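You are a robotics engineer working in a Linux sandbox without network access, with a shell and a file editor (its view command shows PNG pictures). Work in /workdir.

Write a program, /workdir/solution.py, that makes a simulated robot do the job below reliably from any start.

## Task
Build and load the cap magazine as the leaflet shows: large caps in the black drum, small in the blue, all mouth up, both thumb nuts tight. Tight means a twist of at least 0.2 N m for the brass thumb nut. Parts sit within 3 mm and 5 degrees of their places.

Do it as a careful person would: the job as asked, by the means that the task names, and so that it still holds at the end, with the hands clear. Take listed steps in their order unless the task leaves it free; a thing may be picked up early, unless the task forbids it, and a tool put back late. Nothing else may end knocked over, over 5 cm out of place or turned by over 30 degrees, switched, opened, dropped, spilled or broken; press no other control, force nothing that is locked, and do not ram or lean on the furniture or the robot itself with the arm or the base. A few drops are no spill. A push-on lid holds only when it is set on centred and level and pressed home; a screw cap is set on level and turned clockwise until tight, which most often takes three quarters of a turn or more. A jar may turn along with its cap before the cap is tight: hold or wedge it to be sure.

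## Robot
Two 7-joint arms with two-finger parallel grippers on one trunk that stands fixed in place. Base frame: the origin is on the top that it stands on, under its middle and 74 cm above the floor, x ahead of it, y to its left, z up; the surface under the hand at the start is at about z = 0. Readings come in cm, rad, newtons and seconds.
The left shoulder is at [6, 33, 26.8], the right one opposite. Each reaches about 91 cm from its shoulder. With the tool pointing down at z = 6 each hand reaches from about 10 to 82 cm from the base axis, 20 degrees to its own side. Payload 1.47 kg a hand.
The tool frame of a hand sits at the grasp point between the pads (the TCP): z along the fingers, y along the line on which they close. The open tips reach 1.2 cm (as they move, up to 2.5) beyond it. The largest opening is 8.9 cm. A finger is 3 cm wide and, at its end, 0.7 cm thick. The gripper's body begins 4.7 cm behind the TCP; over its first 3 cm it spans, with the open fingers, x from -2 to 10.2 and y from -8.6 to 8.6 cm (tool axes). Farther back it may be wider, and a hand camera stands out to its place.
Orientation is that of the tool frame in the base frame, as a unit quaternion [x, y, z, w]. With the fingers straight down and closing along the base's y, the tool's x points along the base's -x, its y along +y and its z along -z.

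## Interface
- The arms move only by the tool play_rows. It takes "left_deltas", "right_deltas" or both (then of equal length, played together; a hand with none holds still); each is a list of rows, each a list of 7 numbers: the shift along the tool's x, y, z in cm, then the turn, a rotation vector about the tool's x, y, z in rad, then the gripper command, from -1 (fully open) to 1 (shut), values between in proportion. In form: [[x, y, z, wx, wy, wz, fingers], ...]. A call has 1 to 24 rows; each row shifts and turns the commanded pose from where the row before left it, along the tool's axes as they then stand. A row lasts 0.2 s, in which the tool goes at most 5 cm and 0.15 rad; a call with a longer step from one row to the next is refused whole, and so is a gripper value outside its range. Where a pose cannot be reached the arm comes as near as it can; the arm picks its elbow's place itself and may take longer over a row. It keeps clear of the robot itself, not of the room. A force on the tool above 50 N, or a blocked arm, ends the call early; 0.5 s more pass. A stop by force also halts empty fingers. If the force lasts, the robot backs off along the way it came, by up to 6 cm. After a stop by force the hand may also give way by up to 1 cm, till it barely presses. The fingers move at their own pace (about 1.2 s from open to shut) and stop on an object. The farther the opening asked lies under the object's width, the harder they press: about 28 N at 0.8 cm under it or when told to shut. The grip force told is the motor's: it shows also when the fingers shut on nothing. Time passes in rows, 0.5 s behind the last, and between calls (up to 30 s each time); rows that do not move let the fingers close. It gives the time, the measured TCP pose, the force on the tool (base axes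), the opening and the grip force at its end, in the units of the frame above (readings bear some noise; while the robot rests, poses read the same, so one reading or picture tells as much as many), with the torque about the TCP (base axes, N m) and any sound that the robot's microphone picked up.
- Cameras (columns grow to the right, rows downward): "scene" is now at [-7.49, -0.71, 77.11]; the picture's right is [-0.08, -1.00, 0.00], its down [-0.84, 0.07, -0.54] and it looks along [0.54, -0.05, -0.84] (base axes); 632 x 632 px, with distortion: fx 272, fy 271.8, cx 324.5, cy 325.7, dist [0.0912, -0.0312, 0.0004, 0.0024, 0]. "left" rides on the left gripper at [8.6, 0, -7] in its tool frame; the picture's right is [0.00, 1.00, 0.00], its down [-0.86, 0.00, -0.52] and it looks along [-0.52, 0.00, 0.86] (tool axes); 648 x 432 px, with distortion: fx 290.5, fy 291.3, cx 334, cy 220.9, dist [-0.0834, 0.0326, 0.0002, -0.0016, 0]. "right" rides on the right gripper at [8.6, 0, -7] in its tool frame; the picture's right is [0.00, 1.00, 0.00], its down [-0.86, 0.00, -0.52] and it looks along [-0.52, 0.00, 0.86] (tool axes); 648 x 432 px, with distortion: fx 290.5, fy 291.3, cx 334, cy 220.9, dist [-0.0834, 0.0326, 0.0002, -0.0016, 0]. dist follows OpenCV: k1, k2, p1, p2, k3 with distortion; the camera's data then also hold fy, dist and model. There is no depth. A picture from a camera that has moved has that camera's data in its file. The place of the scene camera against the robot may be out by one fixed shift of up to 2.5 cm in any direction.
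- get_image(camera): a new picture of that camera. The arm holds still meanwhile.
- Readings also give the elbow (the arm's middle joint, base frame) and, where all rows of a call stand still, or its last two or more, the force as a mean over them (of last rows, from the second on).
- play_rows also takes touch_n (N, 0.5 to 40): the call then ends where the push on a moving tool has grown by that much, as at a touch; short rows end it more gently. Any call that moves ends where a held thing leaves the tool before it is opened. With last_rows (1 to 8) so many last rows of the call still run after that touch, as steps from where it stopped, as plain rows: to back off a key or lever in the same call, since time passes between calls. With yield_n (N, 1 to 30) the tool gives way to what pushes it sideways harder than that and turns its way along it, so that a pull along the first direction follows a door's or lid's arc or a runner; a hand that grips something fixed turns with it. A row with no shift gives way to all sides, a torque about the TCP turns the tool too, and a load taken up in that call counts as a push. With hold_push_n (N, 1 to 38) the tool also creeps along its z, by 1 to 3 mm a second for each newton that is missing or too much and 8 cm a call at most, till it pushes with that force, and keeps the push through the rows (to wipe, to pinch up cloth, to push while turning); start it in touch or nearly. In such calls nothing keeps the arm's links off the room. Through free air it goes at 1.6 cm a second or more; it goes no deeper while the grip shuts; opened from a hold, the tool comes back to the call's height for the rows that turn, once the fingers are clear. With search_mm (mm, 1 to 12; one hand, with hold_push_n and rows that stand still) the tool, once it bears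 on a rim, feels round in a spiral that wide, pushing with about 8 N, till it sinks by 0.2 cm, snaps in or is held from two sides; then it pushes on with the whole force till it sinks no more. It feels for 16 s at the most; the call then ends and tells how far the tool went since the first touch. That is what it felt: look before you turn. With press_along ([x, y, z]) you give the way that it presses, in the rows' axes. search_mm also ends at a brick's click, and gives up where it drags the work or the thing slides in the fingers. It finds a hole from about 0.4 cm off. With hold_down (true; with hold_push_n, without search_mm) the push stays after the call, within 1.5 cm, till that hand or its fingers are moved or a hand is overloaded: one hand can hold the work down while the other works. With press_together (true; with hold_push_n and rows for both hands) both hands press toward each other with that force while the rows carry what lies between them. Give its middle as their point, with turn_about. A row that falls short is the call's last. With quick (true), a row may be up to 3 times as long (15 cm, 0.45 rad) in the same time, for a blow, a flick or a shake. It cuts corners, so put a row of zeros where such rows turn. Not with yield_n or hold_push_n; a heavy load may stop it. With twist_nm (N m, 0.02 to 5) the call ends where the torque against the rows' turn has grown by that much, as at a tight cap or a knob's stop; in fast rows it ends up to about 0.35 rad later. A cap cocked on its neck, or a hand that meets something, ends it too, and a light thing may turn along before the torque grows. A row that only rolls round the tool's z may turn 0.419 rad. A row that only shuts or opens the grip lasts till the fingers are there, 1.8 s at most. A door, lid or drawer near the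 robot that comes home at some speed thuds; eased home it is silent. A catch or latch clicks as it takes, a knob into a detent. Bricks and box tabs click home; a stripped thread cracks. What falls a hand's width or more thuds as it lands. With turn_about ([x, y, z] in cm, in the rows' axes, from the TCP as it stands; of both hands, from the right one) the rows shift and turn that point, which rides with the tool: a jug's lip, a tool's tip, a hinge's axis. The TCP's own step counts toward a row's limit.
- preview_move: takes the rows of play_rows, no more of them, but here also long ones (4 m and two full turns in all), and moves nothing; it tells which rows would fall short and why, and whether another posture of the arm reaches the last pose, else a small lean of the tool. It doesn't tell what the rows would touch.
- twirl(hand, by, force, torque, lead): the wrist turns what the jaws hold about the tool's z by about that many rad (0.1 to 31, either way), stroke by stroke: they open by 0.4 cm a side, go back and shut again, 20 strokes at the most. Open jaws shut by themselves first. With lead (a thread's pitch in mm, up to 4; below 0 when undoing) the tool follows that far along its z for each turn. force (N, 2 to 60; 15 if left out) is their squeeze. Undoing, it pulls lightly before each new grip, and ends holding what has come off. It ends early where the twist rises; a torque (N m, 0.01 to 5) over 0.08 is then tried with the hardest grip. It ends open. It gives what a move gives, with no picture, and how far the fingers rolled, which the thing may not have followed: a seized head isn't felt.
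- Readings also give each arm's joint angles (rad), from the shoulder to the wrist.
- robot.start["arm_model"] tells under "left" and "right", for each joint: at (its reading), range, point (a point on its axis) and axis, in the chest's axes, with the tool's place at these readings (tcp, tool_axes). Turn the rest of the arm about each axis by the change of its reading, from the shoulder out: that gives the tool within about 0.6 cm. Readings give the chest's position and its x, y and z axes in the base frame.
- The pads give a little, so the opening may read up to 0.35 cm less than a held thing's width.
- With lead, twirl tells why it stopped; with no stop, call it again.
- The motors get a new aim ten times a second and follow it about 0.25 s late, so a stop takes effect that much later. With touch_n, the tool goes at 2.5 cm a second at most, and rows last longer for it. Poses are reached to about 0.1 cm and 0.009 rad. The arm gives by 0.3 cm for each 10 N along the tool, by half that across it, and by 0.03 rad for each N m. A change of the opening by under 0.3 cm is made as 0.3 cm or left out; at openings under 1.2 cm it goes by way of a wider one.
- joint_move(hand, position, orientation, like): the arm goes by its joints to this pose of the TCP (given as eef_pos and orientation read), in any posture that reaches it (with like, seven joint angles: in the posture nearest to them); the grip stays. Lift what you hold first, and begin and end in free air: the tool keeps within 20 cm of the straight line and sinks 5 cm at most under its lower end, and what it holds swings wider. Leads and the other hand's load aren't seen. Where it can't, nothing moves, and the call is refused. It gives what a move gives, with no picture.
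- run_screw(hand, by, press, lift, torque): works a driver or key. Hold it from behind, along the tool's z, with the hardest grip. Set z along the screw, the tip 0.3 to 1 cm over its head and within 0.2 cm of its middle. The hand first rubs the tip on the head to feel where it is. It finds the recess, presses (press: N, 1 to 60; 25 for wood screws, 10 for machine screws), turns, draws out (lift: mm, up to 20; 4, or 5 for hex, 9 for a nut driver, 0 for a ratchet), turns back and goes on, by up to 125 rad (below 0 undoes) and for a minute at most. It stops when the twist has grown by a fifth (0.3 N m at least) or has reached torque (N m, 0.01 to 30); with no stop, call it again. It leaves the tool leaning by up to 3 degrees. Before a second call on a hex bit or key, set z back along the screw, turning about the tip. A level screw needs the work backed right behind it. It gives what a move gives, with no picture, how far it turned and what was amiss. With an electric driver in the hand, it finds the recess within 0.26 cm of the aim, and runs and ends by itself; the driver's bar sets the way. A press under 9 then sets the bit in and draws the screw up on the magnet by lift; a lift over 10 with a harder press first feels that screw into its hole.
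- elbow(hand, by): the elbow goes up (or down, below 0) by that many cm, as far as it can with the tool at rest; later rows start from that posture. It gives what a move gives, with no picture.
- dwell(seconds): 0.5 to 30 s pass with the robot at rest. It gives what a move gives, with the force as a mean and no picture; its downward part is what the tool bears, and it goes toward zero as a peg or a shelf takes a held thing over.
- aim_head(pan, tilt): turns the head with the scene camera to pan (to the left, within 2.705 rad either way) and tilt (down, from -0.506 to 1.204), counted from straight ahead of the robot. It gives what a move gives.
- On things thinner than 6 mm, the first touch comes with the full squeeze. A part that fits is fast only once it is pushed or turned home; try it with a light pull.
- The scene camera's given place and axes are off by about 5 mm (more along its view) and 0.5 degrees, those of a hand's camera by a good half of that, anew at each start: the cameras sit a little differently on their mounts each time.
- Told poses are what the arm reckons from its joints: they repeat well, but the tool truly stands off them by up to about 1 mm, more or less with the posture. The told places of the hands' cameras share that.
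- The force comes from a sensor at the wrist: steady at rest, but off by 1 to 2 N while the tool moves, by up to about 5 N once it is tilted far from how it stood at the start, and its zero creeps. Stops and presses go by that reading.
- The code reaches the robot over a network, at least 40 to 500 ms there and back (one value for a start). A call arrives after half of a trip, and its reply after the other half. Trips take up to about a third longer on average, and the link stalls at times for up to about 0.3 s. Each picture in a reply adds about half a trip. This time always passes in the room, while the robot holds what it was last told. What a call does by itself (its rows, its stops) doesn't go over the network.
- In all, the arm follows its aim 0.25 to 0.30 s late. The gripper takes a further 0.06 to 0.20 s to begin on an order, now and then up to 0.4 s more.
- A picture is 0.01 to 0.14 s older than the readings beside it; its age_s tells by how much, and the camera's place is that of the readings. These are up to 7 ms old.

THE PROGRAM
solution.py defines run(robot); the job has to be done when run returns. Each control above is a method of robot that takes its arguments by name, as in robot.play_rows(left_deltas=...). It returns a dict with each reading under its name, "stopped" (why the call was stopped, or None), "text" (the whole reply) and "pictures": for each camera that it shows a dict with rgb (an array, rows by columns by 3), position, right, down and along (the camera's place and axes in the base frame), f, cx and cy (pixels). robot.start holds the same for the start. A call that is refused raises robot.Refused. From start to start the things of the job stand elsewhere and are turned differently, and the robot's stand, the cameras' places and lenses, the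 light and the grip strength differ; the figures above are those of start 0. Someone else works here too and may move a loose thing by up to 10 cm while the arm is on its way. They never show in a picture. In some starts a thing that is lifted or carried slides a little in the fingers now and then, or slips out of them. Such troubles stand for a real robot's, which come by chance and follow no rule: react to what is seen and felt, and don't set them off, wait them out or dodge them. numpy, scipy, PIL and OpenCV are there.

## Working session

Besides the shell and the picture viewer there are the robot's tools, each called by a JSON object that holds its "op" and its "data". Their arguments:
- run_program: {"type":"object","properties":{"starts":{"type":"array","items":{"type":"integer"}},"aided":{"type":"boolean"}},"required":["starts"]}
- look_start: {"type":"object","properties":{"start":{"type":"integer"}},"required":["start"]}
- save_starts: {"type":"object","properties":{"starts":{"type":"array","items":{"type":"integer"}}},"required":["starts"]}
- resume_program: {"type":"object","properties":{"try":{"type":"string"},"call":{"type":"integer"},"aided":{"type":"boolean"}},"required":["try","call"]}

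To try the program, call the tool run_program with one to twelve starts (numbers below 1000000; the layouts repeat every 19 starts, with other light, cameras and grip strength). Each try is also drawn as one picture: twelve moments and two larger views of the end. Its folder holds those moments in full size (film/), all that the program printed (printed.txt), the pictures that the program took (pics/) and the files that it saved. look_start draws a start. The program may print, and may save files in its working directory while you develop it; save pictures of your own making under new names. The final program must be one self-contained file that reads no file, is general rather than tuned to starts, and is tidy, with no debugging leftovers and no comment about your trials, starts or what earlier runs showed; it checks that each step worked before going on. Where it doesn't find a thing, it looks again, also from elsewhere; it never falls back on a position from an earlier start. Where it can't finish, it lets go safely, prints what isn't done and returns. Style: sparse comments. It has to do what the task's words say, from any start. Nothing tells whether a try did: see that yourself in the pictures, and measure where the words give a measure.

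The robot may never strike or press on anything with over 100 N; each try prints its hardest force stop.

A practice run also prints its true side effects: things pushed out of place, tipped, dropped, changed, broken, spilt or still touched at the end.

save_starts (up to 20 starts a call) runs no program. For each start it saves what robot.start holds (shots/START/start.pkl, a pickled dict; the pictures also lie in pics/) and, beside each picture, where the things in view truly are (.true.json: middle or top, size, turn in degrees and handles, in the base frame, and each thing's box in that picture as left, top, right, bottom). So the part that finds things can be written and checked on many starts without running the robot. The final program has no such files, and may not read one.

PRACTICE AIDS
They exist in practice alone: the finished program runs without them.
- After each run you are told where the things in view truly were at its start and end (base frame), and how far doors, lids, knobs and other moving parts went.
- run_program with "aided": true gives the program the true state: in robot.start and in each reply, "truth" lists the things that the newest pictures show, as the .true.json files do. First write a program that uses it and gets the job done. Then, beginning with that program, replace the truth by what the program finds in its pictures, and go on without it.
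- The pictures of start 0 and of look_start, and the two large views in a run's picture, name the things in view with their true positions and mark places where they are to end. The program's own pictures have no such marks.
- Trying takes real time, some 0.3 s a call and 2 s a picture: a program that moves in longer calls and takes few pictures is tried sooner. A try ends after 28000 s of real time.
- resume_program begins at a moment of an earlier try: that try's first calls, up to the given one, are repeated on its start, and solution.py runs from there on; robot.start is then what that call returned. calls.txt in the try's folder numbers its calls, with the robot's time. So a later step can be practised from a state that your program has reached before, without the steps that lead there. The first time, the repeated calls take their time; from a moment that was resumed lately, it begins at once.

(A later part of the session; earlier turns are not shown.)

```bash
cd /workdir && ls && wc -l src/* && cat build.sh
```

```text
__pycache__
build.sh
exp_head.py
geo1.py
geo2.py
geo3.py
geo4.py
kin0.py
lg.sh
mont.py
off.py
pics
runs
shots
solution.py
src
start0
sub.py
tmp
vis0.py
   86 src/a_geometry.py
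   81 src/b_parts.py
  145 src/c_vision.py
  142 src/d_finding.py
  245 src/e_arm.py
  108 src/f_table.py
  131 src/g_moves.py
   97 src/h_survey.py
  112 src/i_handle.py
   95 src/j_job.py
   81 src/z_dev.py
 1323 total
#!/bin/bash
# build.sh [final | exp file]
cd /workdir
cat src/[a-y]_*.py > solution.py
if [ "$1" != final ]; then cat src/z_dev.py >> solution.py; [ -n "$1" ] && cat "$1" >> solution.py; fi
python -m py_compile solution.py && wc -l solution.py
```

```bash
cd /workdir && cat src/a_*.py src/b_*.py src/c_*.py
```

```text
"""Builds and loads the cap magazine: drums, caps, cover, thumb nuts. Lengths in cm, angles in rad."""
import itertools
from dataclasses import dataclass

import cv2
import numpy as np
from scipy.optimize import least_squares
from scipy.spatial.transform import Rotation

UP = np.array([0.0, 0.0, 1.0])


def unit(v):
    return v / (np.linalg.norm(v, axis=-1, keepdims=True) + 1e-12)


def dot(a, b):
    return (a * b).sum(-1)


def wrap(angle, period=2 * np.pi):
    return (angle + period / 2) % period - period / 2


def ramp(value, low, high):
    return np.clip((value - low) / (high - low), 0, 1)


def frame(at=(0, 0, 0), turn=(0, 0, 0)):
    """Poses (4 x 4) from places and rotation vectors."""
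    at, turn = np.broadcast_arrays(np.asarray(at, float), np.asarray(turn, float))
    pose = np.zeros(at.shape[:-1] + (4, 4))
    pose[..., :3, :3] = Rotation.from_rotvec(turn.reshape(-1, 3).copy()).as_matrix().reshape(at.shape + (3,))
    pose[..., :3, 3] = at
    pose[..., 3, 3] = 1
    return pose


def yawed(angle):
    return frame(turn=np.multiply.outer(angle, UP))


def pitched(angle):
    return frame(turn=np.multiply.outer(angle, (0, 1, 0)))


def raised(pose, height):
    return frame(np.multiply.outer(height, UP)) @ pose


def place_of(pose):
    return pose[..., :3, 3]


def turn_of(pose):
    return Rotation.from_matrix(pose[..., :3, :3]).as_rotvec()


def yaw_of(pose):
    return np.arctan2(-pose[..., 0, 1], pose[..., 1, 1])


def apart(a, b):
    """Distance over the table between two poses."""
    return np.linalg.norm((place_of(a) - place_of(b))[..., :2], axis=-1)


def carried(pose, points):
    return np.asarray(points, float) @ np.swapaxes(pose[..., :3, :3], -1, -2) + pose[..., None, :3, 3]


def box(xs, ys, zs):
    return np.array(list(itertools.product(xs, ys, zs)), float)


def lathe(*profile, at=(0, 0), sides=36):
    """Points of a round body from its (radius, height) pairs."""
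    a = np.arange(sides) * 2 * np.pi / sides
    return np.vstack([np.c_[at[0] + r * np.cos(a), at[1] + r * np.sin(a), np.full(sides, z)] for r, z in profile])


def slab(half_x, half_y, corner, *heights):
    """Points of a plate with round corners."""
    centres = itertools.product((corner - half_x, half_x - corner), (corner - half_y, half_y - corner))
    return np.vstack([lathe(*[(corner, z) for z in heights], at=at) for at in centres])


# The things of the job. Each has its origin in the middle of its foot.

@dataclass(frozen=True, eq=False)
class Kind:
    name: str
    tint: str
    body: np.ndarray        # the convex piece that shows in that tint
    edges: tuple            # convex outlines for a fine fit
    solids: tuple           # prisms to keep clear of: half x, half y, corner radius, top
    count: int = 1
    period: float = 0.0     # turn after which it looks the same, 0 if round
    width: float = 0.0      # where it is gripped
    floor: float = 0.0      # height of the finger tips over its foot

    @property
    def height(self):
        return max(solid[3] for solid in self.solids)

    @property
    def radius(self):
        return np.linalg.norm(self.body[:, :2], axis=1).max()

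    @property
    def underside(self):
        """Points over its foot and around its rim."""
        half_x, half_y, corner, top = self.solids[0]
        grid = box(np.arange(-12, 12.1, 1.5), np.arange(-12, 12.1, 1.5), (0,))
        inside = np.linalg.norm(np.maximum(abs(grid[:, :2]) - (half_x, half_y), 0), axis=1) < corner
        rim = np.unique(slab(half_x + corner, half_y + corner, corner, 0, top).round(3), axis=0)
        return np.vstack([grid[inside], rim[::3]])


BASE_TOP, DISC_TOP, POST_TOP, STUD_TOP = 1.4, 1.4, 4.1, 5.6
POST_OFFSET, POCKET_RING, POCKET_FLOOR, NUT_FOOT = 5.6, 3.6, 1.8, 4.6
POCKETS = yawed(np.radians([90, 30, 150, -30, -150, -90])) @ frame((POCKET_RING, 0, 0))
SCREWS = box((-5.2, 5.2), (-11.6, 11.6), (BASE_TOP,))
LABELS = box((-5.6, 5.6), (-POST_OFFSET, POST_OFFSET), (BASE_TOP,))


def cap(name, radius, height, floor):
    dome = [(radius * np.sin(a), radius * (1 - np.cos(a))) for a in (0.4, 0.8, 1.2, np.pi / 2)]
    body = lathe(*dome, (radius, height))
    return Kind(name, "copper", body, (body, lathe((0.78 * radius, height))), ((0, 0, radius, height),),
                count=6, width=2 * radius, floor=floor)


def drum(name, tint, pocket):
    body = lathe((4.9, 0), (4.9, DISC_TOP), sides=60)
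    pockets = [lathe((pocket, DISC_TOP), at=at[:2]) for at in place_of(POCKETS)]
    return Kind(name, tint, body, (body, *pockets), ((0, 0, 4.9, DISC_TOP), (0, 0, 1.3, 2.6)),
                period=np.pi / 3, width=2.6, floor=1.5)


LARGE_CAP = cap("large cap", 0.8, 2.0, 0.6)
SMALL_CAP = cap("small cap", 0.65, 1.6, 0.5)
BLACK_DRUM = drum("black drum", "dark", 0.9)
BLUE_DRUM = drum("blue drum", "blue", 0.75)
KNOB = lathe((0.6, 0.5), (1.2, 1.5), (1.2, 3.1))
PANE = (slab(5.2, 11, 4, 0.4), *[lathe((1.05, 0.4), at=(0, y)) for y in (-9.15, 9.15)])
COVER = Kind("cover", "dark", KNOB, (*PANE, KNOB), ((1.2, 7, 4, 0.5), (0, 0, 1.2, 3.1)),
             period=np.pi, width=2.4, floor=1.2)
NUT_BODY = lathe((0.9, 0), (1.35, 0.7), (1.35, 1.8))
NUT = Kind("thumb nut", "brass", NUT_BODY, (NUT_BODY, lathe((0.43, 1.8))), ((0, 0, 1.35, 1.8),),
           count=2, width=2.7, floor=0.6)
HOLDER = Kind("cap holder", "white", slab(3.8, 5.8, 0.8, 0, 1.5), (), ((3, 5, 0.8, 1.6),), count=2, period=np.pi)
BASE = Kind("base", "copper", slab(6.4, 12.8, 1.2, 0, BASE_TOP), (), ((5.2, 11.6, 1.2, 1.6),), period=np.pi)
SCREW = lathe((0.47, 0.03))
LEAFLET_LEAN, LEAFLET_DEPTH, LEAFLET_TOP = 13.4, 19.3, 26.5
LEAFLET = np.vstack([box((x,), np.linspace(-21, 21, 8), (z,)) for x, z in (
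    *np.outer(np.linspace(0, 1, 7), (LEAFLET_LEAN, LEAFLET_TOP)), (LEAFLET_DEPTH, 0))])
CAPS = (LARGE_CAP, SMALL_CAP)
LOOSE = (BLACK_DRUM, BLUE_DRUM, COVER, HOLDER, NUT, *CAPS)


@dataclass(eq=False)
class Thing:
    kind: Kind
    pose: np.ndarray
    quality: float = 1.0


# Seeing.

def slides(reach, turn=0.0):
    """Ways in which a fit may shift and turn a thing that rests on a level surface."""
    ways = [(reach, 0, 0, 0, 0, 0), (0, reach, 0, 0, 0, 0)]
    return np.array(ways + [(0, 0, 0, 0, 0, turn)] * (turn > 0), float)


class View:
    """A picture, freed of its distortion, with the pose of its camera."""

    def __init__(self, picture):
        self.focus = np.array([picture["f"], picture["fy"]], float)
        self.centre = np.array([picture["cx"], picture["cy"]], float)
        lens = np.diag([*self.focus, 1.0])
        lens[:2, 2] = self.centre
        self.size = picture["rgb"].shape[:2]
        maps = cv2.initUndistortRectifyMap(lens, np.array(picture["dist"], float), None, lens,
                                           self.size[::-1], cv2.CV_32FC1)
        rgb = cv2.remap(picture["rgb"], *maps, cv2.INTER_CUBIC, borderMode=cv2.BORDER_REPLICATE)
        self.colour = np.log(cv2.GaussianBlur(rgb.astype(np.float32), (0, 0), 0.6) + 8)
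        axes = np.array([picture["right"], picture["down"], picture["along"]], float).T
        self.eye = self.told = frame(picture["position"], Rotation.from_matrix(axes).as_rotvec())
        self.open = np.zeros(self.size, np.float32)
        self.open[2:-2, 2:-2] = 1
        self.tints = {}

    def correct(self, offset, mount):
        self.eye = offset @ self.told @ mount

    def project(self, points):
        local = (points - place_of(self.eye)) @ self.eye[:3, :3]
        return local[..., :2] / np.maximum(local[..., 2:], 0.5) * self.focus + self.centre

    def ground(self, pixels, height=0.0):
        """Where the rays through these pixels meet a level plane."""
        flat = (np.asarray(pixels, float) - self.centre) / self.focus
        rays = np.concatenate([flat, np.ones_like(flat[..., :1])], -1) @ self.eye[:3, :3].T
        return place_of(self.eye) + rays * (height - self.eye[2, 3]) / np.minimum(rays[..., 2:], -1e-3)

    def scale(self, point):
        """Pixels to the centimetre at a point."""
        return self.focus[0] / max(1.0, dot(point - place_of(self.eye), self.eye[:3, 2]))

    def sample(self, image, pixels):
        pixels = np.clip(pixels, -9, 9999).astype(np.float32)
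        flat = pixels.reshape(-1, pixels.shape[-2], 2)
        return cv2.remap(image, flat, None, cv2.INTER_LINEAR).reshape(pixels.shape[:-1] + image.shape[2:])

    def shadow(self, cloud, grow=0):
        """The pixels that a convex cloud of points covers."""
        mask = np.zeros(self.size, np.uint8)
        cloud = cloud[(cloud - place_of(self.eye)) @ self.eye[:3, 2] > 0.5]
        if len(cloud) > 2:
            hull = cv2.convexHull(self.project(cloud).round().astype(np.int32))
            cv2.fillConvexPoly(mask, hull, 1)
            if grow:
                cv2.polylines(mask, [hull], True, 1, 2 * grow)
        return mask > 0

    def hide(self, clouds, grow=2):
        for cloud in clouds:
            self.open[self.shadow(cloud, grow)] = 0

    def grade(self):
        """Rates each pixel for each tint, with the table's colour as the reference."""
        warmth = self.colour[..., 0] - self.colour[..., 2]
        grid = np.mgrid[0:self.size[0]:4, 0:self.size[1]:4]
        spots = self.ground(np.stack(grid[::-1], -1))
        near = (spots[..., 0] > -5) & (spots[..., 0] < 85) & (abs(spots[..., 1]) < 50) & (self.open[::4, ::4] > 0)
        plain = (warmth[::4, ::4] < 0.05) & (self.colour[::4, ::4, 0] > np.log(65))
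        chosen = near & plain if (near & plain).sum() > 200 else np.ones_like(near)
        bluer = chosen & (warmth[::4, ::4] <= np.percentile(warmth[::4, ::4][chosen], 70))
        red, green, blue = np.moveaxis(self.colour - np.median(self.colour[::4, ::4][bluer], axis=0), -1, 0)
        warm = red - blue
        glare = cv2.dilate((warm > 0.45).astype(np.uint8), np.ones((7, 7))) * np.maximum(red - 0.1, 0)
        metal = ramp(warm + glare, 0.11, 0.56)
        yellow = ramp(green - blue - 0.6 * warm, -0.03, 0.03)
        self.tints = {
            "metal": metal,
            "copper": metal * (1 - yellow),
            "brass": metal * yellow,
            "blue": ramp(-warm, 0.2, 0.5),
            "dark": ramp(-blue, 0.3, 0.7) * ramp(warm, 0.04, 0.16) * (1 - ramp(warm, 0.3, 0.45)),
            "white": ramp(red + warm, 0.2, 0.5) * (1 - ramp(warm, 0.35, 0.5)),
            "table": (1 - ramp(abs(warm), 0.08, 0.2)) * (1 - ramp(abs(green), 0.5, 0.8)),
        }

    def contour(self, pose, outlines):
        """Points along the outlines as this view sees them, and their outward normals in the picture."""
        points, normals = [], []
        for cloud in outlines:
            pixels = self.project(carried(pose, cloud))
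            ring = cv2.convexHull(pixels.astype(np.float32), returnPoints=False)[:, 0]
            ring = np.append(ring, ring[0])
            sides = np.diff(pixels[ring], axis=0)
            run = np.r_[0, np.cumsum(np.linalg.norm(sides, axis=1) + 1e-9)]
            at = np.linspace(0, run[-1], int(np.clip(4 * np.sqrt(run[-1]), 20, 120)), endpoint=False)
            points.append(np.stack([np.interp(at, run, axis) for axis in cloud[ring].T], -1))
            normals.append(unit(sides[np.searchsorted(run, at, "right") - 1])[:, ::-1] * (1, -1))
        return np.vstack(points), np.vstack(normals)

    def rate(self, poses, points, normals, image, gap):
        """How well poses put a contour on edges (0 to 1), and how much of it is in sight."""
        pixels = self.project(carried(poses, points))
        inner, outer = pixels - gap * normals, pixels + gap * normals
        seen = self.sample(self.open, inner) * self.sample(self.open, outer)
        step = self.sample(image, inner) - self.sample(image, outer)
        if image.ndim == 3:
            step = np.linalg.norm(step, axis=-1)
            step = step / (step + 0.15)
        return (step * seen).sum(-1) / (seen.sum(-1) + 0.03 * len(points)), seen.mean(-1)

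    def fit(self, pose, outlines, ways, image=None, gap=1.0):
        """Moves a shape along the ways given (base axes, about its middle) till it lies on the edges."""
        image = self.colour if image is None else image
        grid = np.array(list(itertools.product((0, -0.5, 0.5, -1, 1), repeat=len(ways))))
        middle = outlines[0].mean(0)
        size = np.linalg.norm(outlines[0] - middle, axis=1).max()
        while True:
            pivot = carried(pose, [middle])[0]
            stride = 0.5 * self.scale(pivot) * (np.linalg.norm(ways[:, :3], axis=1)
                                                + size * np.linalg.norm(ways[:, 3:], axis=1)).max()
            steps = grid @ ways
            poses = frame(pivot + steps[:, :3], steps[:, 3:]) @ frame(-pivot) @ pose
            scores, seen = self.rate(poses, *self.contour(pose, outlines), image, max(gap, 0.7 * stride))
            best = scores.argmax()
            pose, ways = poses[best], ways * 0.5
            if stride < 0.3:
                return pose, float(scores[best]), float(seen[best])

    def blobs(self, mask):
        """The outlines of a mask's patches, largest first."""
        found, _ = cv2.findContours((mask * self.open > 0.5).astype(np.uint8), cv2.RETR_EXTERNAL,
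                                    cv2.CHAIN_APPROX_NONE)
        return sorted((c[:, 0] for c in found if len(c) > 8), key=cv2.contourArea, reverse=True)

    def footprint(self, blob, height):
        """Pose (long side along y) and side lengths of the rectangle around a patch."""
        corners = cv2.boxPoints(cv2.minAreaRect(self.ground(blob, height)[:, :2].astype(np.float32)))
        short, long = sorted((corners[1] - corners[0], corners[2] - corners[1]), key=np.linalg.norm)
        pose = frame((*corners.mean(0), 0), np.arctan2(-long[0], long[1]) * UP)
        return pose, np.linalg.norm(short), np.linalg.norm(long)
```

```bash
cd /workdir && cat src/d_*.py
```

```text
def find_base(view):
    """The orange plate, or None. Which way round it lies is left open."""
    orange = ramp(view.colour[..., 0] - view.colour[..., 2], 0.3, 0.9)
    for blob in view.blobs(orange)[:6]:
        pose, short, long = view.footprint(blob, BASE_TOP)
        if 10 < short < 17 and 22 < long < 31:
            pose, score, _ = view.fit(pose, [BASE.body], slides(1.0, 0.06), orange)
            if score > 0.35:
                return pose
    return None


def find_leaflet(view, base):
    """The base turned so that its x points to the leaflet, and the middle of the leaflet's front foot."""
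    face = [LEAFLET[LEAFLET[:, 0] < LEAFLET_LEAN / 2 + 0.1]]
    fits = []
    for bench in (base, base @ yawed(np.pi)):
        for ahead, aside in itertools.product((22, 28), (-8, 0, 8)):
            start = bench @ frame((ahead, aside, 0))
            pose, score, _ = view.fit(start, face, slides(4, 0.1), 1 - view.tints["table"], gap=1.5)
            fits.append((score, bench, pose))
    score, bench, pose = max(fits, key=lambda fit: fit[0])
    return (bench, pose) if score > 0.3 else None


def find_screws(view, bench, reach=0.3):
    """Index and measured place of each of the base's screws that shows clearly."""
    found = []
    for index, screw in enumerate(SCREWS):
        pose, score, seen = view.fit(bench @ frame(screw), [SCREW], slides(reach), -view.colour[..., 0], gap=1.3)
        if score > 0.3 and seen > 0.9 and unit(place_of(view.eye) - place_of(pose))[2] > 0.55:
            found.append((index, place_of(pose)))
    return found


def calibrate(sights, bench):
    """Adjusts the base's pose, and each hand's offset and camera mount, to sights (hand, view, screw, pixel)."""
    hands = sorted({sight[0] for sight in sights})

    def unpack(x):
        fixes = {hand: (frame((*m[6:], 0)), frame(m[:3], m[3:6])) for hand, m in zip(hands, x[3:].reshape(-1, 8))}
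        return bench @ frame((x[0], x[1], 0), x[2] * UP), fixes

    def errors(x):
        pose, fixes = unpack(x)
        out = [(x[3:].reshape(-1, 8) / (0.8, 0.8, 0.8, 0.015, 0.015, 0.015, 0.3, 0.3)).ravel()]
        for hand, view, index, pixel in sights:
            view.correct(*fixes[hand])
            out.append(view.project(carried(pose, SCREWS)[index]) - pixel)
        return np.concatenate(out)

    x = np.zeros(3 + 8 * len(hands))
    for loss in ("soft_l1", "cauchy"):
        x = least_squares(errors, x, loss=loss, f_scale=0.7, x_scale="jac").x
    return (*unpack(x), np.median(abs(errors(x))))


def fit_cover(view, knob):
    """Turns the faint pane about its knob till its outline fits."""
    poses = knob @ yawed(np.arange(0, np.pi, 0.05))
    gap = max(1.5, 0.3 * view.scale(place_of(knob)))
    pose = max(poses, key=lambda p: view.rate(p, *view.contour(p, PANE[:1]), view.colour, gap)[0])
    return view.fit(pose, PANE, slides(0.4, 0.05))


def identify(view, tint, pixel, depth):
    """The thing that best explains a patch of a tint around a pixel, with depth pixels to the patch's edge."""
    spot = view.ground(pixel, 1.0)
    size = depth / view.scale(spot)
    pose = frame(spot * (1, 1, 0))
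    mask = view.tints[tint]
    options = []
    if tint == "metal":
        u, v = np.round(pixel).astype(int)
        around = np.s_[max(0, v - int(depth)):v + int(depth) + 1, max(0, u - int(depth)):u + int(depth) + 1]
        brass = view.tints["brass"][around].sum() > view.tints["copper"][around].sum()
        if 0.3 < size < 2:
            options = [(kind, pose) for kind in ((NUT,) if brass else CAPS)]
    elif tint == "white" and 2 < size < 5.5:
        options = [(HOLDER, pose @ yawed(yaw)) for yaw in np.arange(0, np.pi, np.pi / 4)]
    elif tint != "white" and 2.5 < size < 6.5:
        options = [(BLACK_DRUM if tint == "dark" else BLUE_DRUM, pose)]
    elif tint == "dark" and 0.8 < size < 1.8:
        options = [(COVER, frame(view.ground(pixel, 2.0) * (1, 1, 0)))]
    best = None
    for kind, start in options:
        ways = slides(0.4 * kind.radius, 0.4 * (kind is HOLDER))
        pose, score, seen = view.fit(start, [kind.body], ways, mask, gap=1.2)
        if seen > 0.55 and score > (best[0] if best else 0.45):
            best = score, seen, kind, pose
    if best is None:
        return None
    score, seen, kind, pose = best
    rim = view.project(carried(pose, lathe((kind.radius + 1.5, 0))))
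    if (view.sample(view.tints["table"], rim) * view.sample(view.open, rim)).mean() < 0.25:
        return None
    if kind is COVER:
        pose, outline, _ = fit_cover(view, pose)
        if outline < 0.33:
            return None
    return Thing(kind, pose, score * seen * min(1.0, view.scale(spot) / 14))


def find_things(view):
    """All loose things that stand on the table in a view."""
    things = []
    for tint in ("metal", "blue", "dark", "white"):
        for blob in view.blobs(view.tints[tint]):
            spot = view.ground(blob.mean(0))
            if np.linalg.norm(spot - place_of(view.eye)) > 60 or cv2.contourArea(blob) < 0.4 * view.scale(spot) ** 2:
                continue
            patch = cv2.fillPoly(np.zeros(view.size, np.uint8), [blob], 1)
            for _ in range(3):
                depth = cv2.distanceTransform(np.pad(patch, 1), cv2.DIST_L2, 5)[1:-1, 1:-1]
                peak = np.array(np.unravel_index(depth.argmax(), depth.shape)[::-1], float)
                core = np.argwhere(depth > 0.8 * depth.max())[:, ::-1]
                core = core[np.linalg.norm(core - peak, axis=1) <= depth.max()]
                thing = identify(view, tint, core.mean(0), depth.max()) if depth.max() > 2 else None
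                if thing is None:
                    break
                things.append(thing)
                patch[view.shadow(carried(thing.pose, thing.kind.body), 2)] = 0
    return things


def refine(view, thing):
    """Fits a thing that rests on something closely; gives its pose and how well it fits."""
    kind, pose = thing.kind, thing.pose
    if kind in (BLACK_DRUM, BLUE_DRUM):
        poses = pose @ yawed(np.linspace(-0.5, 0.5, 15) * kind.period)
        pose = max(poses, key=lambda p: view.rate(p, *view.contour(p, kind.edges[1:]), view.colour, 2.5)[0])
    pose, score, seen = view.fit(pose, kind.edges, slides(0.15, 0.04 * (kind.period > 0)))
    return pose, score * (seen > 0.4)



def fit_held(view, kind, tool, pose):
    """Where a thing sits between the pads, in which it may have slid or turned."""
    ways = np.array([(0, 0, 0.5, 0, 0, 0)] + [(0, 0, 0, 0, 0, 0.08)] * (kind.period > 0))
    found, score, seen = view.fit(pose, kind.edges, ways)
    return found if score > 0.35 else pose
```

```bash
cd /workdir && cat src/e_*.py src/f_*.py
```

```text
# The robot.

SHOULDERS = {"left": np.array([6.0, 33.0, 26.8]), "right": np.array([6.0, -33.0, 26.8])}
JOINT_LOW = np.array([-2.9, -1.8, -1.0, -0.5, -2.6, 0.3, -2.85])
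JOINT_HIGH = np.array([2.9, 1.9, 1.0, 3.1, 2.6, 2.5, 2.85])
CAMERA = np.array([8.6, 0.0, -7.0])
OPEN = 8.8
PAD = 1.5
# Prisms: x, y, yaw, half x, half y, corner radius, bottom, top.
MAST = np.array([(0, 0, 0, 0, 0, 5.2, 0, 5.5), (2.5, 0, 0, 6.5, 0.5, 2.3, 5, 14), (-2, 0, 0, 1, 0, 3, 5, 24),
                 (-5, 0, 0, 2, 0, 3, 24, 46), (-8, 0, 0, 2, 0, 3.5, 46, 70), (-8, 0, 0, 2, 3, 7, 68, 90)], float)
COLUMNS = np.array([(x, y, 0, 0, 0, *size) for x, y, _ in SHOULDERS.values()
                    for size in ((6.4, 0, 1.5), (5.3, 0, 17), (7.5, 17, 34))], float)


class Trouble(Exception):
    """A step went wrong in a way that another attempt may put right."""


def hand_down(yaw=0.0, tilt=0.0):
    """Fingers down; the camera is toward the robot at yaw 0 and sinks as the tilt grows."""
    return yawed(yaw) @ pitched(np.pi - np.asarray(tilt, float))


def tip_length(width):
    return np.interp(width, (2.2, 3.1, 4.4, 6.7, 8.9), (2.51, 2.47, 2.35, 1.96, 1.22))


def finger_clouds(width):
    """Convex pieces of the gripper that its own camera sees, in the tool frame."""
    half, tip = width / 2, tip_length(width)
    clouds = [box((-2.1, 2.1), (-4.4, 4.4), (-4.9, -7))]
    for s in (-1, 1):
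        clouds += [box((-PAD, PAD), (s * half, s * (half + 0.65)), (tip, tip - 4.3)),
                   box((-1, 1), (s * half, s * (half + 1.2)), (tip - 1.2, tip - 4.3)),
                   np.r_[box((-PAD, PAD), (s * half, s * (half + 1.6)), (tip - 3.9, tip - 5.3)),
                         box((-PAD, PAD), (s * 1.2, s * 3), (-6.5,))],
                   np.r_[box((-0.8, 0.8), (s * half, s * (half + 1.6)), (tip - 4.4,)),
                         box((-0.8, 0.8), (s * (0.75 * half + 5.1),), (-4.2 - 0.1 * width, -5.4))]]
    return clouds


def hand_balls(width):
    """Points and balls (x, y, z, radius) that cover the hand, in the tool frame."""
    half, tip = width / 2, tip_length(width)
    side = [(x, y, tip - z, 0) for x, y, z in box(np.linspace(-PAD, PAD, 5), (half, half + 0.65), (0, 0.9))]
    side += [(x, y, tip - z, 0) for x, y, z in box((-PAD, PAD), (half, half + 0.65), (1.8, 2.8, 3.8))]
    side += [(x, half + 1.2, tip - z, 0) for x in (-1, 0, 1) for z in (1.1, 2.4)]
    side += [(x, half + 0.7, tip - 4.7, 1.0) for x in (-0.6, 0.6)]
    side += [(0, half + 2.3, -4.3, 1.1), (0, 0.75 * half + 4.1, -5.3, 1.1), (0, 2.3, -7, 2.4), (0, 1.2, -10.5, 3.2),
             (0, 1, -14, 3.8), (0, 4.6, -15, 1.6)]
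    middle = [(0, 0, -7, 2.3), (9.4, 0, -8.3, 2.0), (6.3, 0, -11, 1.2), (0, 0, -18, 4.2), (0, 0, -22.5, 4.6),
              (0, 0, -27, 5.0)]
    return np.array(side + [(x, -y, z, r) for x, y, z, r in side] + middle)


def posture(side, poses):
    """Joint angles with the elbow up, and their slack (below 0 if out of reach)."""
    shoulder, along = SHOULDERS[side], poses[..., :3, 2]
    upper, fore = np.hypot(5.25, 29.3), np.hypot(7.75, 34.25)
    flange = place_of(poses) - 24.7 * along - shoulder
    crank = unit(np.cross(np.cross(UP, place_of(poses) - shoulder), -along))
    for _ in range(8):
        wrist = flange - 7.6 * crank
        span, out = np.linalg.norm(wrist, axis=-1), unit(wrist * (1, 1, 0))
        lean = np.arctan2(dot(wrist, out), wrist[..., 2])
        first = lean - np.arccos(np.clip((upper ** 2 + span ** 2 - fore ** 2) / (2 * upper * span), -1, 1))
        second = lean + np.arccos(np.clip((fore ** 2 + span ** 2 - upper ** 2) / (2 * fore * span), -1, 1))
        second = second + np.arctan2(7.75, 34.25)
        forearm = out * np.sin(second)[..., None] + UP * np.cos(second)[..., None]
        across = np.cross(UP, out)
        hinge = unit(np.cross(forearm, along))
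        hinge = hinge * np.sign(dot(hinge, across))[..., None]
        crank = np.cross(along, hinge)

    def angle(a, b, axis):
        return np.arctan2(dot(np.cross(a, b), axis), dot(a, b))

    sign = -1 if side == "left" else 1
    lift = first - np.arctan2(5.25, 29.3)
    joints = np.stack([sign * np.arctan2(out[..., 1], out[..., 0]), lift, 0 * lift, second - lift,
                       sign * angle(across, hinge, forearm), angle(forearm, along, hinge),
                       sign * angle(crank, poses[..., :3, 0], along)], -1)
    slack = np.minimum((upper + fore - 0.8 - span) / 4,
                       np.minimum(joints - JOINT_LOW, JOINT_HIGH - joints).min(-1) / 0.3)
    return joints, slack


def placed_balls(poses, balls):
    centres = carried(poses, balls[:, :3])
    return np.concatenate([centres, np.broadcast_to(balls[:, 3:], centres.shape[:-1] + (1,))], -1)


def clearance(balls, prisms):
    """Least gap between each set of balls and any of the prisms."""
    balls = balls.astype(np.float32)
    least = np.full(balls.shape[:-2], 99.0)
    for x, y, yaw, half_x, half_y, corner, bottom, top in prisms.astype(np.float32):
        dx, dy = balls[..., 0] - x, balls[..., 1] - y
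        u, v = abs(dx * np.cos(yaw) + dy * np.sin(yaw)) - half_x, abs(dy * np.cos(yaw) - dx * np.sin(yaw)) - half_y
        beside = np.hypot(np.maximum(u, 0), np.maximum(v, 0)) + np.minimum(np.maximum(u, v), 0) - corner
        above = np.maximum(balls[..., 2] - top, bottom - balls[..., 2])
        gap = np.hypot(np.maximum(beside, 0), np.maximum(above, 0)) + np.minimum(np.maximum(beside, above), 0)
        least = np.minimum(least, (gap - balls[..., 3]).min(-1))
    return least


def line(start, end, stride, spin=None):
    """Evenly spaced poses after start up to end; spin is the turn about the vertical, which may be the long way."""
    spin = wrap(yaw_of(end) - yaw_of(start)) if spin is None else spin
    rest = turn_of(np.linalg.inv(start) @ yawed(-spin) @ end)
    shift = place_of(end) - place_of(start)
    count = max(np.linalg.norm(shift) / stride, (abs(spin) + np.linalg.norm(rest)) / min(0.14, 0.04 * stride + 0.01))
    share = np.linspace(0, 1, int(count) + 2)[1:]
    poses = yawed(share * spin) @ start @ frame(turn=np.outer(share, rest))
    poses[:, :3, 3] = place_of(start) + np.outer(share, shift)
    return poses


class Arm:
    def __init__(self, robot, side, readings):
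        self.robot, self.side, self.readings = robot, side, readings
        self.model = {key: np.array(value, float) for key, value in robot.start["arm_model"][side].items()}
        self.tool = frame(self.model["tcp"], Rotation.from_matrix(self.model["tool_axes"].T).as_rotvec())
        self.offset = self.mount = np.eye(4)
        self.opening = OPEN

    @property
    def pose(self):
        turn = Rotation.from_quat(self.readings[self.side + "_orientation"]).as_rotvec()
        return self.offset @ frame(self.readings[self.side + "_eef_pos"], turn)

    @property
    def width(self):
        return self.readings[self.side + "_width"]

    @property
    def joints(self):
        return np.array(self.readings[self.side + "_joint angles"])

    def call(self, control, **arguments):
        try:
            reply = getattr(self.robot, control)(**arguments)
        except self.robot.Refused as refusal:
            raise Trouble(f"{control} was refused: {refusal}") from refusal
        self.readings.update(reply)
        return reply["stopped"]

    def rows(self, poses):
        steps = np.linalg.inv(np.concatenate([[self.pose], poses[:-1]])) @ poses
        fingers = np.clip(1 - (self.opening + 0.04) / 4.44, -1, 1)
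        return np.c_[place_of(steps), turn_of(steps), np.full(len(steps), fingers)].round(6).tolist()

    def follow(self, poses, **options):
        """Plays rows through the poses; gives the reason if that was stopped."""
        rows = self.rows(poses)
        for first in range(0, len(rows), 24):
            stopped = self.call("play_rows", **{self.side + "_deltas": rows[first:first + 24]}, **options)
            if stopped:
                return stopped
        return None

    def slide(self, goal, stride=3.0, **options):
        return self.follow(line(self.pose, goal, stride), **options)

    def lower(self, goal, stride, **options):
        """Comes straight down to a pose; gives the height by which it stays short."""
        drop = self.pose[2, 3] - goal[2, 3]
        self.follow(raised(goal, np.linspace(drop, 0, int(abs(drop) / stride) + 2)[1:]), **options)
        return self.pose[2, 3] - goal[2, 3]

    def feel(self, width_mm, force):
        down = -self.pose[2, :3]
        self.follow(self.pose[None], hold_push_n=force, search_mm=width_mm, press_along=down.tolist())

    def open(self, opening):
        if abs(opening - self.width) > 0.3:
            self.grip(opening)
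        self.opening = opening

    def grip(self, opening):
        self.opening = opening
        self.follow(self.pose[None])

    def swing(self, goal):
        return self.call("joint_move", hand=self.side, position=(place_of(goal) - place_of(self.offset)).tolist(),
                         orientation=Rotation.from_matrix(goal[:3, :3]).as_quat().tolist(),
                         like=posture(self.side, goal)[0].tolist())

    def chain(self, joints):
        """For joint angles: a point on each joint's axis, the axes, and the tool's pose."""
        points, axes = self.model["point"], self.model["axis"]
        links = frame(points, (joints - self.model["at"])[..., None] * axes) @ frame(-points)
        moved = frame(SHOULDERS[self.side] * UP)
        for k in range(7):
            moved = links[..., k, :, :] = moved @ links[..., k, :, :]
        return carried(links, points[:, None])[..., 0, :], dot(links[..., :3, :3], axes[:, None]), moved @ self.tool

    def track(self, joints, poses):
        """The joint angles that rows through these poses bring about, or None if the arm can't follow."""
        path = []
        for pose in poses:
            for _ in range(2):
                points, axes, tool = self.chain(joints)
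                error = np.r_[(place_of(pose) - place_of(tool)) / 100, turn_of(pose @ np.linalg.inv(tool))]
                lever = np.c_[np.cross(axes, place_of(tool) - points) / 100, axes]
                joints = joints + lever @ np.linalg.solve(lever.T @ lever + 1e-5 * np.eye(6), error)
            if abs(error).max() > 0.004 or (abs(joints - self.model["range"].T) < 0.08).any():
                return None
            path.append(joints)

    def arc(self, joints, goal):
        """The joint angles along a swing to a pose, or None if that would stray too far to be allowed."""
        end, slack = posture(self.side, goal)
        path = np.linspace(joints, end, int(abs(end - joints).max() / 0.04) + 12)
        places = place_of(self.chain(path)[2])
        sag = places[[0, -1], 2].min() - places[:, 2].min()
        bulge = np.linalg.norm(places - np.linspace(places[0], places[-1], len(path)), axis=1).max()
        return path if slack > 0 and sag < 3.5 and bulge < 17 else None

    def balls(self, joints, width, load=()):
        """Balls that cover the arm, its hand and the points of a load."""
        points, axes, tool = self.chain(joints)
        upper, elbow, wrist = np.moveaxis(points, -2, 0)[2:5]
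        outer, back, aside = np.moveaxis(axes, -2, 0)[3:6] * np.sign(SHOULDERS[self.side][1])
        links = [(upper, 5.5), (elbow, 5.5), (elbow + 6.3 * outer, 5.3), (wrist + 27 * back, 6),
                 (wrist + 27 * back + 6 * outer, 5.3), (wrist + 18 * back, 5), (wrist + 9 * back + 4 * aside, 5.3),
                 (wrist + 6 * aside, 5), (wrist, 5.8)]
        links = np.stack([np.insert(centre, 3, radius, axis=-1) for centre, radius in links], -2)
        hand = np.vstack([hand_balls(width), np.insert(np.reshape(load, (-1, 3)), 3, 0, axis=1)])
        return np.concatenate([placed_balls(tool, hand), links], -2)

    def prisms(self, pose):
        """The arm in a pose, as an obstacle to the other one."""
        balls = self.balls(posture(self.side, pose)[0], OPEN)
        return np.array([(x, y, 0, 0, 0, r + 2, z - r - 1, z + r + 1) for x, y, z, r in balls if r > 1.5])

    def look(self):
        view = View(self.robot.get_image(camera=self.side)["pictures"][self.side])
        view.correct(self.offset, self.mount)
        view.hide([carried(self.pose, cloud) for cloud in finger_clouds(self.width)])
        return view


# What is known about the table.

WALL = 47.0


def prisms_of(kind, pose):
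    x, y, z = place_of(pose)
    if pose[2, 2] > 0.9:
        return [(x, y, yaw_of(pose), *solid[:3], -1, z + solid[3]) for solid in kind.solids]
    body = carried(pose, kind.body)
    middle = body.mean(0)
    return [(*middle[:2], 0, 0, 0, np.linalg.norm((body - middle)[:, :2], axis=1).max(), -1, body[:, 2].max())]


def middle_of(thing):
    return carried(thing.pose, [(0, 0, thing.kind.height / 2)])[0]


class Table:
    def __init__(self, bench, leaflet):
        self.bench = bench
        self.leaflet = np.linalg.inv(bench) @ leaflet
        self.loose, self.mounted = [], []
        self.spots = carried(bench, box(np.arange(-40, 45, 3.0), np.arange(-62, 63, 3.0), (0,)))
        self.bare = np.zeros(len(self.spots), bool)
        self.unseen = np.ones(len(self.spots), bool)

    def furniture(self):
        def prism(pose, *size):
            return (*place_of(pose)[:2], yaw_of(pose), *size)

        found = [*prisms_of(BASE, self.bench), prism(self.bench @ frame((WALL + 50, 0, 0)), 50, 200, 0, -1, 200)]
        for end in (-POST_OFFSET, POST_OFFSET):
            post = self.bench @ frame((0, end, 0))
            found += [prism(post, 0, 0, 0.8, -1, POST_TOP), prism(post, 0, 0, 0.45, -1, STUD_TOP)]
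        for share in np.arange(8) / 8:
            front = share * LEAFLET_LEAN
            step = self.bench @ self.leaflet @ frame(((front + LEAFLET_DEPTH) / 2, 0, 0))
            found.append(prism(step, (LEAFLET_DEPTH - front) / 2, 21.5, 0.7, -1, (share + 0.15) * LEAFLET_TOP))
        return np.vstack([found, MAST, COLUMNS])

    def obstacles(self, without=None):
        things = [t for t in self.loose + self.mounted if t is not without]
        return np.vstack([self.furniture(), *[prisms_of(t.kind, t.pose) for t in things]])

    def mask(self, view):
        """Hides everything but the table and what lies loose on it."""
        clouds = [carried(self.bench @ self.leaflet, LEAFLET * (1, 1.03, 1.05)), carried(self.bench, BASE.body)]
        clouds += [carried(t.pose, cloud) for t in self.mounted for cloud in t.kind.edges[:1]]
        clouds += [slab(hx + r - 0.3, hy + r - 0.3, r - 0.3, *np.linspace(low, high, 4)) + (x, y, 0)
                   for x, y, _, hx, hy, r, low, high in np.vstack([MAST[:4], COLUMNS])]
        view.hide(clouds)

    def absorb(self, view):
        """Brings the list of loose things up to date from a view."""
        self.mask(view)
        view.grade()
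        found = find_things(view)
        for old in list(self.loose):
            rivals = [new for new in found if self.same_place(old, new)]
            if rivals:
                new = max(rivals, key=lambda thing: thing.quality)
                moved = apart(old.pose, new.pose) > 0.8 and new.quality > 0.45
                if new.quality > 0.85 * old.quality or moved:
                    self.loose.remove(old)
                else:
                    found = [thing for thing in found if thing is not new]
            elif self.is_gone(view, old):
                self.loose.remove(old)
        self.loose += found
        pixels = view.project(self.spots)
        sharp = np.linalg.norm(self.spots - place_of(view.eye), axis=1) < 50
        sharp &= (self.spots - place_of(view.eye)) @ view.eye[:3, 2] > 1
        clear = cv2.erode(view.open, np.ones((15, 15)))
        self.unseen &= ~(sharp & (view.sample(clear, pixels) > 0.9))
        self.bare |= sharp & (view.sample(clear * view.tints["table"], pixels) > 0.6)

    @staticmethod
    def same_place(a, b):
        gap = np.linalg.norm((middle_of(a) - middle_of(b))[:2])
        if a.kind is b.kind:
            return gap < 1.2 * a.kind.solids[0][2] + a.kind.solids[0][3] / 4 + 2 * a.kind.solids[0][0]
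        return gap < 1.1

    @staticmethod
    def is_gone(view, thing):
        middle = middle_of(thing)
        if np.linalg.norm(middle - place_of(view.eye)) > 50 or (middle - place_of(view.eye)) @ view.eye[:3, 2] < 3:
            return False
        area = view.shadow(carried(thing.pose, thing.kind.body)) & (view.open > 0)
        if area.sum() < 1.5 * (thing.kind.radius * view.scale(middle)) ** 2:
            return False
        return view.tints[thing.kind.tint][area].mean() < 0.3

    def doubt(self, place, reach):
        """Has the table around a place looked at again."""
        self.unseen |= np.linalg.norm((self.spots - place)[:, :2], axis=1) < reach

    def forget(self, thing):
        if thing in self.loose:
            self.loose.remove(thing)
        self.doubt(place_of(thing.pose), 14)

    def missing(self, kinds):
        things = self.loose + self.mounted
        return [kind for kind in kinds if sum(t.kind is kind for t in things) < kind.count]
```

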